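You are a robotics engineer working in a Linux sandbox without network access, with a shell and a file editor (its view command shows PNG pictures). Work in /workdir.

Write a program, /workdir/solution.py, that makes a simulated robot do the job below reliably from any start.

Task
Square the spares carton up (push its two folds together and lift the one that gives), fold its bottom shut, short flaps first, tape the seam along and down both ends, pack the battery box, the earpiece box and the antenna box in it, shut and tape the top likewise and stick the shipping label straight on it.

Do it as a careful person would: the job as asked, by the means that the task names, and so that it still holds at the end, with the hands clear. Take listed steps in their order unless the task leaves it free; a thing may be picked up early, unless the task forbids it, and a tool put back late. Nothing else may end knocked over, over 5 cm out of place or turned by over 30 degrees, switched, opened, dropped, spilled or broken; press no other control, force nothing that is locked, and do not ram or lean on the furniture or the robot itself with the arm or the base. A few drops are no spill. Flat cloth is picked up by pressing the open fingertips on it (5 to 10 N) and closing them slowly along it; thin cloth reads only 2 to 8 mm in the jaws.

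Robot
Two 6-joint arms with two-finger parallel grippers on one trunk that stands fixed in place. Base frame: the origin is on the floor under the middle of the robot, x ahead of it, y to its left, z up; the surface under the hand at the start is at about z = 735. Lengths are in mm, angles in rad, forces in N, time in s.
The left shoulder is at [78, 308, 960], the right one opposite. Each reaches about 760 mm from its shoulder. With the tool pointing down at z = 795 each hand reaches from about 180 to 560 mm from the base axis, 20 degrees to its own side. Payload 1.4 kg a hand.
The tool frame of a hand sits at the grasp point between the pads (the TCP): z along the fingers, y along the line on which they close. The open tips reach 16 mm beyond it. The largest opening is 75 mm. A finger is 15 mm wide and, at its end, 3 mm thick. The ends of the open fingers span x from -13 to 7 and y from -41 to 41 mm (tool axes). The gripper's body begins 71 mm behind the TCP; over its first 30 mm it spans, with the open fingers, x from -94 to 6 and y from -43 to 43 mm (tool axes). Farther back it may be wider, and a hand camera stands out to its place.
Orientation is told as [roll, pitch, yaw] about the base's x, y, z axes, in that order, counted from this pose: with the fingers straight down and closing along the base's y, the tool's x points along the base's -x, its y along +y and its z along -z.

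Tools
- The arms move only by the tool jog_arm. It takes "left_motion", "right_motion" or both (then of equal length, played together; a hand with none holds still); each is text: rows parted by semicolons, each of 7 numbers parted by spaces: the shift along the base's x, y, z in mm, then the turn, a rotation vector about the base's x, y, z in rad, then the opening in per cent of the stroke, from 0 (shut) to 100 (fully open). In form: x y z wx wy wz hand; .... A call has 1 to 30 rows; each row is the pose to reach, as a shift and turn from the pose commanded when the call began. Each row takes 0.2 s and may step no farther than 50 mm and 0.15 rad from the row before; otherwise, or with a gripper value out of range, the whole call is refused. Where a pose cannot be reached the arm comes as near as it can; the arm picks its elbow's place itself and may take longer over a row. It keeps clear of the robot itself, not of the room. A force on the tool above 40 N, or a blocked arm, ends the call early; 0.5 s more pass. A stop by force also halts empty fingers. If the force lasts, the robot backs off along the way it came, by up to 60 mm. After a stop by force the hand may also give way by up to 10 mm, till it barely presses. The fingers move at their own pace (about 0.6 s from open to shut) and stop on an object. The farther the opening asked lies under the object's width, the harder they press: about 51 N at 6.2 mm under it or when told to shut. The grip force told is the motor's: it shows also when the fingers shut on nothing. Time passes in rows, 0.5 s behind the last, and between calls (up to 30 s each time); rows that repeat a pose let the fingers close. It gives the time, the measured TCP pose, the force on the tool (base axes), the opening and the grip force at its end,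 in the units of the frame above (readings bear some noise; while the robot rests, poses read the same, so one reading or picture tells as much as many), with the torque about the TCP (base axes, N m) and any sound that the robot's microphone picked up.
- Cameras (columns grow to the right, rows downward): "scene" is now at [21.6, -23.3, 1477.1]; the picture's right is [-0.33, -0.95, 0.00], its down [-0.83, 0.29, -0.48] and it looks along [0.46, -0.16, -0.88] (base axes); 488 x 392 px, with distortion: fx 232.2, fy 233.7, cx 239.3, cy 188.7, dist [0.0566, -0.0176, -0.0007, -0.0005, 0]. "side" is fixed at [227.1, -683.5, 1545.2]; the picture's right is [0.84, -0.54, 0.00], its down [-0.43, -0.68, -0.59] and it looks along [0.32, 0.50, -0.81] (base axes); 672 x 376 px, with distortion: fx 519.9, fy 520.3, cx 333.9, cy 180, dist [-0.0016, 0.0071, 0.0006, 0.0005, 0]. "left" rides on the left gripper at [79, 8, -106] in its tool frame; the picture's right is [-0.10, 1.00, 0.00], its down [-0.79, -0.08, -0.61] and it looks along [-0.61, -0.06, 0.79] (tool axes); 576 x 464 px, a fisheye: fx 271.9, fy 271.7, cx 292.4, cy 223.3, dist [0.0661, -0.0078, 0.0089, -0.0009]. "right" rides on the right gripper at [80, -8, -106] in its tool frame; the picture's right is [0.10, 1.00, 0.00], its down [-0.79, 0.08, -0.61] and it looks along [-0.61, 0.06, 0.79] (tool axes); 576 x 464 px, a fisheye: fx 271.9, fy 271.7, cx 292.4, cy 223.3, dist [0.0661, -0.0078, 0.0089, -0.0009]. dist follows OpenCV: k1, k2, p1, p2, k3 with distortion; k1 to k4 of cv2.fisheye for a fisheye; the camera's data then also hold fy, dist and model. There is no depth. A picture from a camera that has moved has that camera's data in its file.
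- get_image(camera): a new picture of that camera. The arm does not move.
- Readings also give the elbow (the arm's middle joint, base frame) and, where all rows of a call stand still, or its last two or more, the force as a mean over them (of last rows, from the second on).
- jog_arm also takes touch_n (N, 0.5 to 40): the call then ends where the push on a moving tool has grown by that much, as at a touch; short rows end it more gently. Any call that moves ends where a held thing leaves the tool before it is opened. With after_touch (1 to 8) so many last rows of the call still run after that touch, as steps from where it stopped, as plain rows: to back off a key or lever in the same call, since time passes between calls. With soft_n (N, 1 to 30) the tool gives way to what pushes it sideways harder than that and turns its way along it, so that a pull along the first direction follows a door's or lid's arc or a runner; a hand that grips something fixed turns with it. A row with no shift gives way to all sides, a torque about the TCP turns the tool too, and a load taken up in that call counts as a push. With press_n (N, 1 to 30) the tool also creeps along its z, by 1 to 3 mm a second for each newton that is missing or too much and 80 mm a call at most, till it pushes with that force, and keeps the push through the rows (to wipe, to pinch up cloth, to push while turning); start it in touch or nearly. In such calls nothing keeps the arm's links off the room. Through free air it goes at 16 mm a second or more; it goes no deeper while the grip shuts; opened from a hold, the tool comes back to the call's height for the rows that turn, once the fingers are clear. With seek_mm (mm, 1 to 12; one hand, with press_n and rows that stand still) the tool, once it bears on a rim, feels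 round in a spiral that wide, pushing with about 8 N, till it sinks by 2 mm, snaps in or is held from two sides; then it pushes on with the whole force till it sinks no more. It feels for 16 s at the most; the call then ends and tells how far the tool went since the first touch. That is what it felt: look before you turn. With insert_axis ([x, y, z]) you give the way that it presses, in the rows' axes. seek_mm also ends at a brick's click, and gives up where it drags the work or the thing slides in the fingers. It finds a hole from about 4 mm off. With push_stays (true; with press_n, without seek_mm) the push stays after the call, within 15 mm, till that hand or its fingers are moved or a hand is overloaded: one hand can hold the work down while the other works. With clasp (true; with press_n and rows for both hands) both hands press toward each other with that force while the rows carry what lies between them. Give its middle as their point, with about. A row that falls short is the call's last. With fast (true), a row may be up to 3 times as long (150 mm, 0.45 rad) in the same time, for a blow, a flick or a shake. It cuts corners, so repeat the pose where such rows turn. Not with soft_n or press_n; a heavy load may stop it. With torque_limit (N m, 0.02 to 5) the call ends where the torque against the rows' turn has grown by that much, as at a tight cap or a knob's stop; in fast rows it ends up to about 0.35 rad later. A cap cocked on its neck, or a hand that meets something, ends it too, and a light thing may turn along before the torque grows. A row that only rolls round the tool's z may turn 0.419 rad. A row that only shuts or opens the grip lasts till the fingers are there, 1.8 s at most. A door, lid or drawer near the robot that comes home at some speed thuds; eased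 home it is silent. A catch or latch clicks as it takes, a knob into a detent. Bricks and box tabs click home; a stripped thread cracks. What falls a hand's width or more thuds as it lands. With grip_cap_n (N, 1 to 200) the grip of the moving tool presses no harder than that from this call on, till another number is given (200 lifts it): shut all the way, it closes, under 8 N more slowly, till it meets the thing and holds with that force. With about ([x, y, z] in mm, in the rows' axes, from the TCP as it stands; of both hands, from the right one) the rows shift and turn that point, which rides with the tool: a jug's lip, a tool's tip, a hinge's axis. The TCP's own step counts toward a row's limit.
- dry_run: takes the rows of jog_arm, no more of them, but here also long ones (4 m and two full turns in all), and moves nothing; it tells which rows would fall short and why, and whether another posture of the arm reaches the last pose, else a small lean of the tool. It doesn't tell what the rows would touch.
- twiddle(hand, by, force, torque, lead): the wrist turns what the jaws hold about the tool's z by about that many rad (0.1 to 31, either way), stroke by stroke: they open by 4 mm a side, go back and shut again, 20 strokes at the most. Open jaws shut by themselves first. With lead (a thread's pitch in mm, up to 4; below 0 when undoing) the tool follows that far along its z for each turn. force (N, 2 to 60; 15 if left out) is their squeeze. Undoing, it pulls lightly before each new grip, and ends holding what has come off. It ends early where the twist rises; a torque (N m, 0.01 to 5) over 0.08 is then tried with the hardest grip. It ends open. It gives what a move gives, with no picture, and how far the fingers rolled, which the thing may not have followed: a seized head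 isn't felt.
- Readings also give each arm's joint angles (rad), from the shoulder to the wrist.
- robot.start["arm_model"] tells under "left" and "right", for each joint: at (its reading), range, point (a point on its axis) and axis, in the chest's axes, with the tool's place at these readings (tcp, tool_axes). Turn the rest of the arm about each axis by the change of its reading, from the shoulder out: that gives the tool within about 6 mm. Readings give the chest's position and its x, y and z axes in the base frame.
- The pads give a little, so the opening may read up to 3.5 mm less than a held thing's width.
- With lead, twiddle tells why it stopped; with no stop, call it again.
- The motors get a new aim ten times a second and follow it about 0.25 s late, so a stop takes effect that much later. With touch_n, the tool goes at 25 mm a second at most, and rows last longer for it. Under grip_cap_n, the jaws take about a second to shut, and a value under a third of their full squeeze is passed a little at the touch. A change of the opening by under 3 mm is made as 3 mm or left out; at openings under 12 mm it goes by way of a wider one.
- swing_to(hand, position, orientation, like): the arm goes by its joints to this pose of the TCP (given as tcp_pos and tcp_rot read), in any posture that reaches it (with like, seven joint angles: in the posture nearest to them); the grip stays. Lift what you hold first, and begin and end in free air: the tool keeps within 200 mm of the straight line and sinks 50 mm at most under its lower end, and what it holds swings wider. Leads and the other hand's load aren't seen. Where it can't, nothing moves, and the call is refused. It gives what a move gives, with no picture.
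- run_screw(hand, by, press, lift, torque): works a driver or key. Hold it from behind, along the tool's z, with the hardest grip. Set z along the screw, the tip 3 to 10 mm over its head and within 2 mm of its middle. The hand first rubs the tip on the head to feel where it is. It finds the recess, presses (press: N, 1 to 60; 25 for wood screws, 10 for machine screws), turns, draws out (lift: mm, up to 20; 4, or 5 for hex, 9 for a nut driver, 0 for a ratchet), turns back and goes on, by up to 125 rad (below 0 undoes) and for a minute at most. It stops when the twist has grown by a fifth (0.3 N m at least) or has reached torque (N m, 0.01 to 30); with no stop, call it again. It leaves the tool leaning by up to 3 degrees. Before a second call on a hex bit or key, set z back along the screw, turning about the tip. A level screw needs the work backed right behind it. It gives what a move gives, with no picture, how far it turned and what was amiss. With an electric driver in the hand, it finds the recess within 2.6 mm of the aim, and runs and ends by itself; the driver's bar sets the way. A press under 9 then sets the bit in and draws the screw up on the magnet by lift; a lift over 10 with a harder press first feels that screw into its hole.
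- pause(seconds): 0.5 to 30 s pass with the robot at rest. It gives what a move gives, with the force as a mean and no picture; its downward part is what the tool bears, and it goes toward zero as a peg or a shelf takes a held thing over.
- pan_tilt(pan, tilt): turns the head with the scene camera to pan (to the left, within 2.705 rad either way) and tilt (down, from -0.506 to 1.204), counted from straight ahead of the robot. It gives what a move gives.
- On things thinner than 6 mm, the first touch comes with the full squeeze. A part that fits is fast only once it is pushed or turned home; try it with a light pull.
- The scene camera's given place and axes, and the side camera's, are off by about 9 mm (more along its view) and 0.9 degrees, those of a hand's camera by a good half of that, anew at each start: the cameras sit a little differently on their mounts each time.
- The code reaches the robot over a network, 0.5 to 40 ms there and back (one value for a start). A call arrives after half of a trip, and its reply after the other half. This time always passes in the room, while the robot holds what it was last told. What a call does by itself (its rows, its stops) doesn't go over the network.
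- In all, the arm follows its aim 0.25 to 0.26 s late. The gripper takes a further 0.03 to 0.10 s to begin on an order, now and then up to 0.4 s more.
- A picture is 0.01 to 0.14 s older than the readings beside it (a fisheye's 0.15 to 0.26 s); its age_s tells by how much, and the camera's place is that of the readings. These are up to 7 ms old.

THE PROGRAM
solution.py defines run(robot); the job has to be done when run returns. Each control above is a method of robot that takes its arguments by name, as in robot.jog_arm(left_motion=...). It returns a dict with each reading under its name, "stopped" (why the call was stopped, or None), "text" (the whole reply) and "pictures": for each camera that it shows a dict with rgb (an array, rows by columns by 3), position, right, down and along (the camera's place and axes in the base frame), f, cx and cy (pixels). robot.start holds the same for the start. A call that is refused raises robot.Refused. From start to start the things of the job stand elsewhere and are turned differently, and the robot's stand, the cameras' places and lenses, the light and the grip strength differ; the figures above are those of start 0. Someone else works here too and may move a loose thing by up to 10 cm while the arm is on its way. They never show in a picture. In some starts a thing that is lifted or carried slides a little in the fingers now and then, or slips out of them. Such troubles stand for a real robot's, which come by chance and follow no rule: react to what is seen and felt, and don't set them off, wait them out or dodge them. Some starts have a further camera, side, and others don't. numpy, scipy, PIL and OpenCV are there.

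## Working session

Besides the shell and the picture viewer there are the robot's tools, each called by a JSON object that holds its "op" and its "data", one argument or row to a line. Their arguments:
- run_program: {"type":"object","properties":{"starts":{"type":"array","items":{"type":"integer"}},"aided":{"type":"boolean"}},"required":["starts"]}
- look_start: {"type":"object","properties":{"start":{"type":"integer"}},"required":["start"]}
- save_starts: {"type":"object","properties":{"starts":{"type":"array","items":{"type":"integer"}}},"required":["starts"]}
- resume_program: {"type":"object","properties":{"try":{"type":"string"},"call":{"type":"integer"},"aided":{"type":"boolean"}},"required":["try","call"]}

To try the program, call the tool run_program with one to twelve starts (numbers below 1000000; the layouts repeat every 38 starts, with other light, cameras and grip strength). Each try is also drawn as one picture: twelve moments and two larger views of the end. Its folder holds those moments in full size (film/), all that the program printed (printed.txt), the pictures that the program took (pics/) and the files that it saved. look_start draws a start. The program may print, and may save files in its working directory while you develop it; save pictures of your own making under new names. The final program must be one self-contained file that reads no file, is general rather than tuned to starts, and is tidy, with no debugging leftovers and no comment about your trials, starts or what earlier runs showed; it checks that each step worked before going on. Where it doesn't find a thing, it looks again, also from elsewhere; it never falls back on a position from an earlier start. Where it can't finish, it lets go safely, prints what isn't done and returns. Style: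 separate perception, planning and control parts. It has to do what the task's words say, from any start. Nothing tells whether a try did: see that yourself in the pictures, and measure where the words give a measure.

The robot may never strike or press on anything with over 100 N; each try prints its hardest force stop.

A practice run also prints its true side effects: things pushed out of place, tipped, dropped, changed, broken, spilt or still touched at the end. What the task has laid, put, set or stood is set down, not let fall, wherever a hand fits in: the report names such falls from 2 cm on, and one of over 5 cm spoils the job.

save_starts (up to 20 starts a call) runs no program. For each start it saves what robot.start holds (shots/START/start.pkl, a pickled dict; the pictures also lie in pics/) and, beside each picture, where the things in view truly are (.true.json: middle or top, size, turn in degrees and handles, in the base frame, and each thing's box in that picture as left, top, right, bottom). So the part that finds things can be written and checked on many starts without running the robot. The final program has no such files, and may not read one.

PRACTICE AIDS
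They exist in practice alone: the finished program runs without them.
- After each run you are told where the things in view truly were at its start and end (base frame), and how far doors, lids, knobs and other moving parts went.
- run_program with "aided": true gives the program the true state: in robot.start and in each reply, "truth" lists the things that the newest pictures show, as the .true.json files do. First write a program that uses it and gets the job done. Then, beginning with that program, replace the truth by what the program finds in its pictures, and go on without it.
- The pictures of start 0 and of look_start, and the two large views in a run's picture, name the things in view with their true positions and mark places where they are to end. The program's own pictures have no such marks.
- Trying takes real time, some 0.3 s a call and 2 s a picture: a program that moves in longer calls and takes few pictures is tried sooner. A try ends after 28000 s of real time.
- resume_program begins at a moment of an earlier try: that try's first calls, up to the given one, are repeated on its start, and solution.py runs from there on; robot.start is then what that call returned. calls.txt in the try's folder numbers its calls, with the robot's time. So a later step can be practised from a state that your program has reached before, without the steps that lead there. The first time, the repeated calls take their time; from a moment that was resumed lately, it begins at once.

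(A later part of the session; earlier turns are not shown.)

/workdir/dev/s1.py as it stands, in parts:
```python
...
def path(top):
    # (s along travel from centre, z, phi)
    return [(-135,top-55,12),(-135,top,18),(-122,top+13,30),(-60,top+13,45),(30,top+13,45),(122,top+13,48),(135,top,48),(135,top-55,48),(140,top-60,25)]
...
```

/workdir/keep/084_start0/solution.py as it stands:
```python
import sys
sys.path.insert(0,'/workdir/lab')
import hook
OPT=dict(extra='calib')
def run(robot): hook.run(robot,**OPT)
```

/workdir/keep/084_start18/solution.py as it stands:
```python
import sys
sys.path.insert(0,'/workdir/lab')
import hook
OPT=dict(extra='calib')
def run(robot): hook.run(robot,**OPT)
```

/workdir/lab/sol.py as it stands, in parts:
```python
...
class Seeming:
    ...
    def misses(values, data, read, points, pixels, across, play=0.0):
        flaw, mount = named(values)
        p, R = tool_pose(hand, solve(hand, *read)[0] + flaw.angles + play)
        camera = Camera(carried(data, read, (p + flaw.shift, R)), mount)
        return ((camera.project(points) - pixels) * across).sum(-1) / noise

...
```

View /workdir/tmp/slipsheet.png

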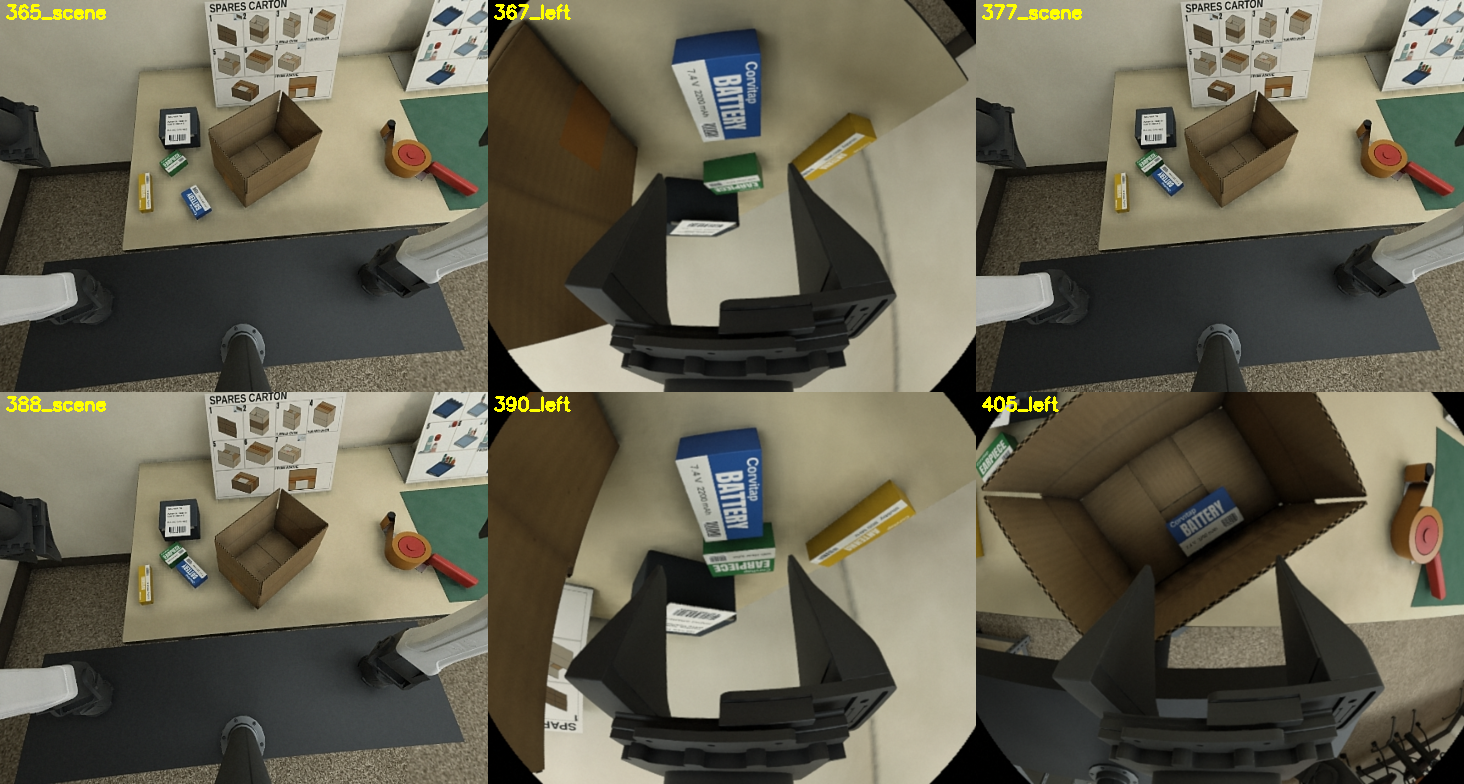

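```bash
cd /workdir && for d in runs/143_* runs/144_*; do if grep -q "not between" $d/printed.txt; then echo "== $d: $(cat $d/printed.txt | tr '\n' ' ')"; python3 - "$d" <<'EOF'
import sys,glob,os
d=sys.argv[1]
calls=[l.split() for l in open(d+'/calls.txt')]
t=[float(c[1]) for c in calls]; k=[c[3] for c in calls]
pics=sorted(os.path.basename(p)[:-4] for p in glob.glob(d+'/pics/*.png') if not os.path.basename(p).startswith('000'))
gi=[i for i,x in enumerate(k) if x=='get_image']
for i,p in zip(gi,pics):
    if p.endswith('left') and t[i]>60:
        print('  ',p,t[i],[ (k[j][:3],round(t[j]-t[j-1],1)) for j in range(i+1,min(i+7,len(t)))])
EOF
fi; done
```

```text
== runs/143_start6009: Trouble: the earpiece box is not between the fingers. 
   105_left 101.6 [('jog', 1.9), ('jog', 3.9), ('jog', 2.1), ('jog', 2.2), ('jog', 1.9), ('get', 0.0)]
   119_left 121.5 [('jog', 1.8), ('jog', 3.8), ('jog', 3.7), ('jog', 2.1), ('jog', 2.3), ('get', 0.0)]
   388_left 674.4 [('jog', 2.2), ('jog', 3.9), ('jog', 1.6), ('jog', 4.6), ('get', 0.1), ('get', 0.0)]
   403_left 709.9 [('jog', 2.9), ('get', 0.1), ('get', 0.1), ('get', 0.1), ('jog', 2.5), ('get', 0.0)]
   409_left 715.6 [('jog', 2.3), ('jog', 5.3), ('jog', 0.7), ('jog', 1.3), ('jog', 1.5), ('jog', 2.1)]
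   420_left 731.5 [('jog', 2.2), ('jog', 3.5), ('jog', 2.0), ('jog', 4.5), ('get', 0.0), ('get', 0.1)]
   451_left 783.9 [('jog', 3.0), ('get', 0.0), ('get', 0.1), ('jog', 2.1), ('get', 0.0), ('jog', 2.2)]
   456_left 789.1 [('jog', 2.2), ('jog', 3.9), ('jog', 1.5), ('jog', 4.7), ('get', 0.0), ('get', 0.0)]
   471_left 824.0 [('jog', 3.0), ('get', 0.0), ('jog', 5.7), ('jog', 4.3), ('jog', 1.9), ('jog', 0.7)]
== runs/143_start6010: Trouble: the earpiece box is not between the fingers. 
   105_left 104.7 [('jog', 1.9), ('jog', 4.2), ('jog', 3.7), ('jog', 2.1), ('jog', 2.3), ('get', 0.0)]
   119_left 125.7 [('jog', 1.9), ('jog', 4.1), ('jog', 4.1), ('jog', 2.2), ('jog', 2.3), ('get', 0.0)]
   346_left 559.2 [('jog', 2.2), ('jog', 4.1), ('jog', 1.6), ('jog', 5.7), ('get', 0.0), ('get', 0.0)]
   361_left 597.1 [('jog', 2.9), ('get', 0.0), ('get', 0.1), ('get', 0.2), ('jog', 2.5), ('get', 0.0)]
   367_left 602.8 [('jog', 2.3), ('jog', 6.9), ('jog', 0.7), ('jog', 1.3), ('jog', 1.6), ('jog', 2.3)]
   378_left 620.6 [('jog', 2.3), ('jog', 4.3), ('jog', 1.5), ('jog', 4.0), ('get', 0.0), ('get', 0.1)]
   409_left 674.2 [('jog', 2.6), ('get', 0.0), ('get', 0.1), ('jog', 2.6), ('get', 0.0), ('jog', 2.3)]
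   414_left 679.5 [('jog', 2.3), ('jog', 4.3), ('jog', 1.5), ('jog', 4.3), ('get', 0.0), ('get', 0.0)]
   429_left 715.0 [('jog', 2.6), ('get', 0.0), ('jog', 4.5), ('jog', 4.4), ('jog', 1.9), ('jog', 0.7)]
== runs/143_start6012: Trouble: the earpiece box is not between the fingers. 
   105_left 104.2 [('jog', 1.9), ('jog', 3.9), ('jog', 3.7), ('jog', 3.0), ('jog', 2.9), ('get', 0.0)]
   118_left 125.6 [('jog', 1.9), ('jog', 3.8), ('jog', 3.7), ('jog', 2.1), ('jog', 2.4), ('get', 0.0)]
   376_left 643.2 [('jog', 2.3), ('jog', 3.7), ('jog', 1.5), ('jog', 4.6), ('get', 0.0), ('get', 0.1)]
   391_left 679.0 [('jog', 4.8), ('get', 0.0), ('get', 0.1), ('get', 0.2), ('jog', 3.0), ('get', 0.1)]
   397_left 687.2 [('jog', 2.2), ('jog', 5.4), ('jog', 0.7), ('jog', 1.3), ('jog', 1.6), ('jog', 3.0)]
   419_left 715.5 [('jog', 1.6), ('jog', 3.0), ('pan', 1.2), ('get', 0.0), ('get', 0.2), ('pan', 1.4)]
   438_left 735.7 [('jog', 1.7), ('jog', 2.9), ('pan', 1.2), ('get', 0.0), ('jog', 4.4), ('get', 0.0)]
   444_left 745.9 [('jog', 1.9), ('jog', 3.3), ('jog', 2.2), ('jog', 2.1), ('jog', 2.3), ('get', 0.0)]
   459_left 764.7 [('jog', 2.3), ('jog', 3.7), ('jog', 1.6), ('jog', 4.3), ('get', 0.0), ('get', 0.0)]
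   490_left 818.5 [('jog', 2.9), ('get', 0.0), ('get', 0.2), ('jog', 2.1), ('get', 0.0), ('jog', 2.3)]
   495_left 823.7 [('jog', 2.3), ('jog', 3.9), ('jog', 1.5), ('jog', 4.3), ('get', 0.0), ('get', 0.0)]
   510_left 858.3 [('jog', 3.0), ('get', 0.0), ('jog', 4.5), ('jog', 4.3), ('jog', 2.0), ('jog', 0.7)]
== runs/143_start6014: Trouble: the earpiece box is not between the fingers. 
   105_left 105.2 [('jog', 1.8), ('jog', 6.9), ('jog', 0.8), ('jog', 1.3), ('jog', 1.5), ('jog', 2.3)]
   118_left 125.7 [('jog', 1.9), ('jog', 4.3), ('jog', 2.3), ('jog', 2.1), ('jog', 1.9), ('get', 0.1)]
   131_left 144.5 [('jog', 1.9), ('jog', 4.1), ('jog', 2.1), ('jog', 2.1), ('jog', 2.2), ('get', 0.0)]
   382_left 631.8 [('jog', 2.2), ('jog', 4.1), ('jog', 1.5), ('jog', 4.8), ('get', 0.0), ('get', 0.1)]
   397_left 669.3 [('jog', 2.9), ('get', 0.0), ('get', 0.2), ('get', 0.1), ('jog', 2.5), ('get', 0.0)]
   403_left 675.0 [('jog', 2.3), ('jog', 4.3), ('jog', 1.5), ('jog', 6.4), ('get', 0.0), ('get', 0.1)]
   434_left 731.8 [('jog', 2.9), ('get', 0.0), ('get', 0.1), ('jog', 2.1), ('get', 0.0), ('jog', 2.3)]
   439_left 736.9 [('jog', 2.3), ('jog', 4.3), ('jog', 1.5), ('jog', 6.2), ('get', 0.0), ('get', 0.0)]
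   454_left 774.6 [('jog', 3.0), ('get', 0.0), ('jog', 5.8), ('jog', 4.3), ('jog', 1.9), ('jog', 0.7)]
== runs/143_start6016: Trouble: the battery box is not between the fingers. 
   104_left 106.9 [('jog', 1.9), ('jog', 7.1), ('jog', 0.8), ('jog', 1.3), ('jog', 1.5), ('jog', 4.4)]
   118_left 130.3 [('jog', 1.9), ('jog', 4.4), ('jog', 2.1), ('jog', 2.2), ('jog', 2.1), ('get', 0.0)]
   131_left 149.4 [('jog', 1.9), ('jog', 4.2), ('jog', 2.2), ('jog', 2.1), ('jog', 2.2), ('get', 0.1)]
   381_left 646.4 [('jog', 2.3), ('jog', 4.7), ('jog', 1.5), ('jog', 5.8), ('get', 0.1), ('get', 0.0)]
   396_left 685.5 [('jog', 3.0), ('get', 0.0), ('get', 0.2), ('get', 0.2), ('jog', 2.9), ('get', 0.0)]
   402_left 691.8 [('jog', 2.3), ('jog', 4.6), ('jog', 2.3), ('jog', 4.5), ('get', 0.0), ('get', 0.1)]
   433_left 747.3 [('jog', 2.9), ('get', 0.1), ('get', 0.1), ('jog', 2.3), ('get', 0.0), ('jog', 2.3)]
   438_left 752.7 [('jog', 2.3), ('jog', 4.4), ('jog', 1.6), ('jog', 4.8), ('get', 0.0), ('get', 0.0)]
   453_left 790.1 [('jog', 3.0), ('get', 0.0), ('jog', 6.2), ('jog', 4.4), ('jog', 1.9), ('jog', 1.0)]
== runs/143_start6021: Trouble: the antenna box is not between the fingers. 
   105_left 104.2 [('jog', 1.9), ('jog', 3.7), ('jog', 2.1), ('jog', 2.1), ('jog', 2.2), ('get', 0.0)]
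   118_left 122.3 [('jog', 1.9), ('jog', 5.1), ('jog', 0.8), ('jog', 1.3), ('jog', 1.5), ('jog', 1.9)]
   132_left 141.5 [('jog', 1.9), ('jog', 3.9), ('jog', 2.3), ('jog', 2.2), ('jog', 2.1), ('get', 0.0)]
   391_left 652.3 [('jog', 2.2), ('jog', 3.7), ('jog', 1.6), ('jog', 4.7), ('get', 0.0), ('get', 0.0)]
   406_left 688.7 [('jog', 2.9), ('get', 0.0), ('get', 0.2), ('get', 0.1), ('jog', 2.3), ('get', 0.0)]
   412_left 694.2 [('jog', 2.2), ('jog', 4.0), ('jog', 1.5), ('jog', 4.0), ('get', 0.0), ('get', 0.1)]
   443_left 747.0 [('jog', 3.0), ('get', 0.0), ('get', 0.1), ('jog', 2.1), ('get', 0.1), ('jog', 2.2)]
   448_left 752.3 [('jog', 2.2), ('jog', 3.9), ('jog', 1.6), ('jog', 5.3), ('get', 0.0), ('get', 0.1)]
   463_left 787.7 [('jog', 2.9), ('get', 0.0), ('jog', 5.7), ('jog', 4.3), ('jog', 1.9), ('jog', 0.8)]
== runs/143_start6044: Trouble: the earpiece box is not between the fingers. 
   105_left 108.8 [('jog', 1.9), ('jog', 4.9), ('jog', 5.4), ('jog', 2.1), ('jog', 2.1), ('get', 0.0)]
   118_left 131.5 [('jog', 1.9), ('jog', 4.1), ('jog', 3.8), ('jog', 2.1), ('jog', 2.5), ('get', 0.0)]
   364_left 600.6 [('jog', 2.2), ('jog', 4.2), ('jog', 1.5), ('jog', 5.1), ('get', 0.1), ('get', 0.0)]
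   379_left 639.0 [('jog', 3.0), ('get', 0.0), ('get', 0.1), ('get', 0.2), ('jog', 2.9), ('get', 0.0)]
   385_left 645.2 [('jog', 2.3), ('jog', 6.9), ('jog', 0.7), ('jog', 1.4), ('jog', 1.5), ('jog', 2.8)]
   396_left 664.0 [('jog', 2.2), ('jog', 4.4), ('jog', 1.5), ('jog', 4.7), ('get', 0.0), ('get', 0.1)]
   427_left 719.6 [('jog', 4.7), ('get', 0.0), ('get', 0.2), ('jog', 3.9), ('get', 0.0), ('jog', 2.2)]
   432_left 728.4 [('jog', 2.2), ('jog', 4.4), ('jog', 1.5), ('jog', 4.6), ('get', 0.0), ('get', 0.1)]
   447_left 766.6 [('jog', 4.8), ('get', 0.0), ('jog', 5.1), ('jog', 4.3), ('jog', 2.0), ('jog', 0.7)]
== runs/144_start6024: Trouble: the back flap does not give. Trouble: the battery box is not between the fingers. 
   105_left 107.3 [('jog', 1.9), ('jog', 3.9), ('jog', 2.2), ('jog', 2.1), ('jog', 2.3), ('get', 0.1)]
   136_left 149.1 [('jog', 1.8), ('jog', 4.0), ('jog', 2.1), ('jog', 2.1), ('jog', 2.6), ('get', 0.0)]
   390_left 654.8 [('jog', 2.2), ('jog', 6.2), ('jog', 0.7), ('jog', 1.3), ('jog', 1.6), ('jog', 1.7)]
   402_left 670.9 [('jog', 2.3), ('jog', 3.7), ('jog', 1.6), ('jog', 3.9), ('get', 0.0), ('get', 0.1)]
   417_left 706.9 [('jog', 3.0), ('get', 0.0), ('get', 0.1), ('get', 0.2), ('jog', 3.7), ('get', 0.0)]
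   423_left 713.9 [('jog', 2.3), ('jog', 3.9), ('jog', 1.5), ('jog', 5.2), ('get', 0.0), ('get', 0.0)]
   454_left 769.6 [('jog', 4.7), ('get', 0.1), ('get', 0.1), ('jog', 2.5), ('get', 0.0), ('jog', 2.3)]
   459_left 777.0 [('jog', 2.3), ('jog', 3.9), ('jog', 1.6), ('jog', 4.9), ('get', 0.0), ('get', 0.1)]
   474_left 813.8 [('jog', 4.9), ('get', 0.0), ('jog', 4.7), ('jog', 4.3), ('jog', 2.1), ('jog', 0.7)]
== runs/144_start6027: Trouble: the battery box is not between the fingers. 
   104_left 107.5 [('jog', 1.8), ('jog', 3.8), ('jog', 2.1), ('jog', 2.4), ('jog', 2.1), ('get', 0.0)]
   117_left 129.0 [('jog', 1.5), ('jog', 1.2), ('jog', 0.9), ('jog', 1.1), ('jog', 0.9), ('jog', 0.9)]
   367_left 596.8 [('jog', 2.3), ('jog', 5.9), ('jog', 0.7), ('jog', 1.4), ('jog', 1.5), ('jog', 2.3)]
   390_left 631.8 [('jog', 2.3), ('jog', 3.9), ('jog', 1.5), ('jog', 6.8), ('get', 0.0), ('get', 0.1)]
   405_left 671.9 [('jog', 4.7), ('get', 0.0), ('get', 0.2), ('get', 0.2), ('jog', 2.1), ('get', 0.0)]
   411_left 679.1 [('jog', 2.3), ('jog', 3.7), ('jog', 1.6), ('jog', 5.3), ('get', 0.1), ('get', 0.0)]
   442_left 734.4 [('jog', 4.7), ('get', 0.1), ('get', 0.1), ('jog', 1.7), ('get', 0.0), ('jog', 2.3)]
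   447_left 741.0 [('jog', 2.3), ('jog', 3.9), ('jog', 1.6), ('jog', 5.2), ('get', 0.0), ('get', 0.0)]
   462_left 777.9 [('jog', 4.8), ('get', 0.0), ('jog', 4.5), ('jog', 4.3), ('jog', 2.0), ('jog', 0.9)]
```

```bash
cd /workdir && cat > tmp/misses.py <<'EOF'
import cv2, numpy as np, glob, os
cases=[('143_start6009',409),('143_start6010',367),('143_start6012',397),('143_start6014',105),('143_start6016',104),('143_start6021',118),('143_start6044',385),('144_start6024',390),('144_start6027',367)]
tiles=[]
for d,n in cases:
    sc=sorted(int(os.path.basename(p)[:3]) for p in glob.glob(f'runs/{d}/pics/*_scene.png'))
    a=max(s for s in sc if s<n); b=min(s for s in sc if s>n)
    for s,w in ((a,'before'),(b,'after')):
        im=cv2.imread(f'runs/{d}/pics/{s:03d}_scene.png')[60:280,60:300]
        im=cv2.resize(im,(300,275),interpolation=cv2.INTER_CUBIC); cv2.putText(im,f'{d[-4:]} {w}',(5,18),0,0.6,(0,0,255),2); tiles.append(im)
cv2.imwrite('tmp/misses.png',np.vstack([np.hstack(tiles[i:i+6]) for i in range(0,18,6)]))
EOF
python3 tmp/misses.py
```

```text
(no output)
```

View /workdir/tmp/misses.png

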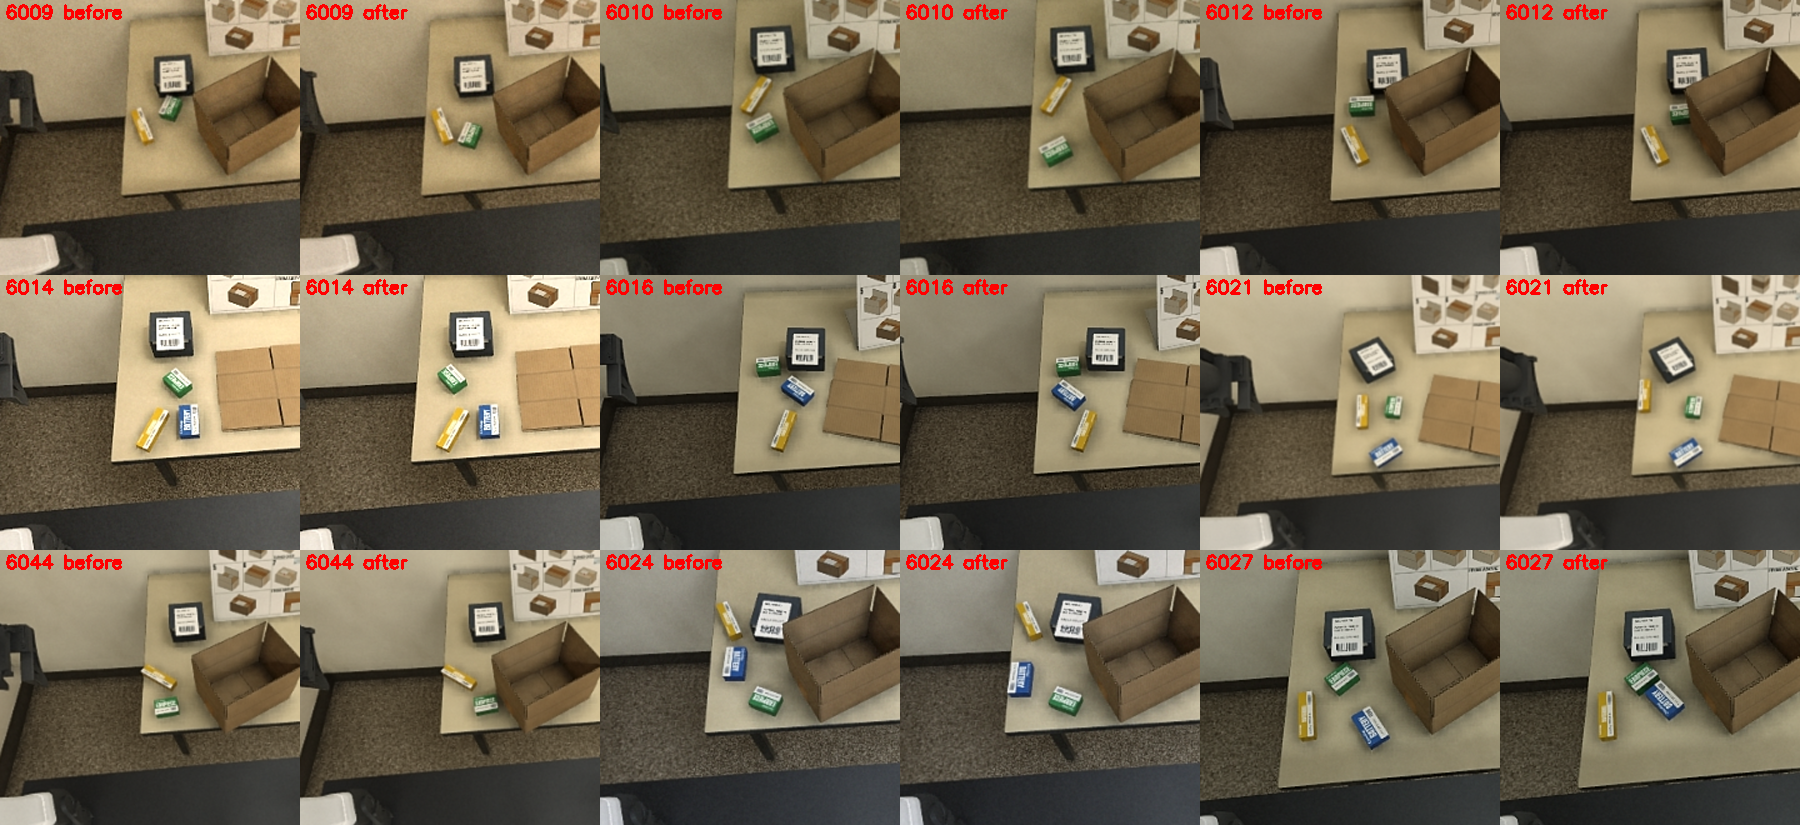

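```bash
cd /workdir && cmp solution.py runs/144_start6034/solution.py && cmp solution.py runs/143_start6009/solution.py && echo "same file as tried"; grep -n "^import\|^from" solution.py; grep -nE "\bopen\(|truth|pickle|imwrite|imread|np\.(load|save)|DEBUG|TODO|start [0-9]|run [0-9]" solution.py; grep -n "print(" solution.py; sed -n 1,22p solution.py; tail -22 solution.py
```

```text
same file as tried
6:import re
7:from contextlib import suppress
8:from dataclasses import dataclass, replace
9:from functools import partial
10:from itertools import combinations, permutations, product
12:import cv2
13:import numpy as np
14:from scipy.optimize import least_squares
15:from scipy.spatial.transform import Rotation
2252:        print(f'Trouble: {trouble}.')
2293:                print(f'Trouble: {trouble}.')
3108:        print('Not done:', '; '.join(what for what, _, _ in plan))
"""Squares a flat carton up, tapes its bottom, packs three boxes, tapes the top and sticks the label on.

Lengths are in mm and forces in N. Angles are in degrees, but for those of the joints, which are in rad.
The parts: geometry, the things of the job, perception, planning, control, and the steps of the job.
"""
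import re
from contextlib import suppress
from dataclasses import dataclass, replace
from functools import partial
from itertools import combinations, permutations, product

import cv2
import numpy as np
from scipy.optimize import least_squares
from scipy.spatial.transform import Rotation

# ======================================================================================================================
# Geometry
# ======================================================================================================================

EX, EY, EZ = np.eye(3)
ZERO = np.zeros(3)
        self.land()
        self.cross(90, 50)
        p = arms.aims['left'].p
        arms.go(left=[Aim(p - 20 * a, push=ZERO), Aim(p + 25 * EZ - 80 * a + 30 * b)])
        arms.travel('left', Aim(way.p[2] + 60 * EZ + 90 * b - 40 * a, way.R[2], 0))
        self.see_seam()
        self.cross(10, -35, -80)
        arms.go(left=[Aim(way.p[2] + 40 * EZ + 30 * b), way.aim(2), way.aim(2, push=-22 * EZ)])
        self.descend()
        arms.go(left=[Aim(push=ZERO), Aim(way.p[2] + 30 * EZ + 40 * b)])
        arms.rest(['left'])
        self.move((-self.WALL - 35, 50, 35), step=15)


def run(robot):
    job = Job(robot)
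    plan = job.plan()
    while plan and job.repeat(*plan[0][1:]):
        plan.pop(0)
    if plan:
        print('Not done:', '; '.join(what for what, _, _ in plan))
    job.repeat(job.stand_clear, 2)
```

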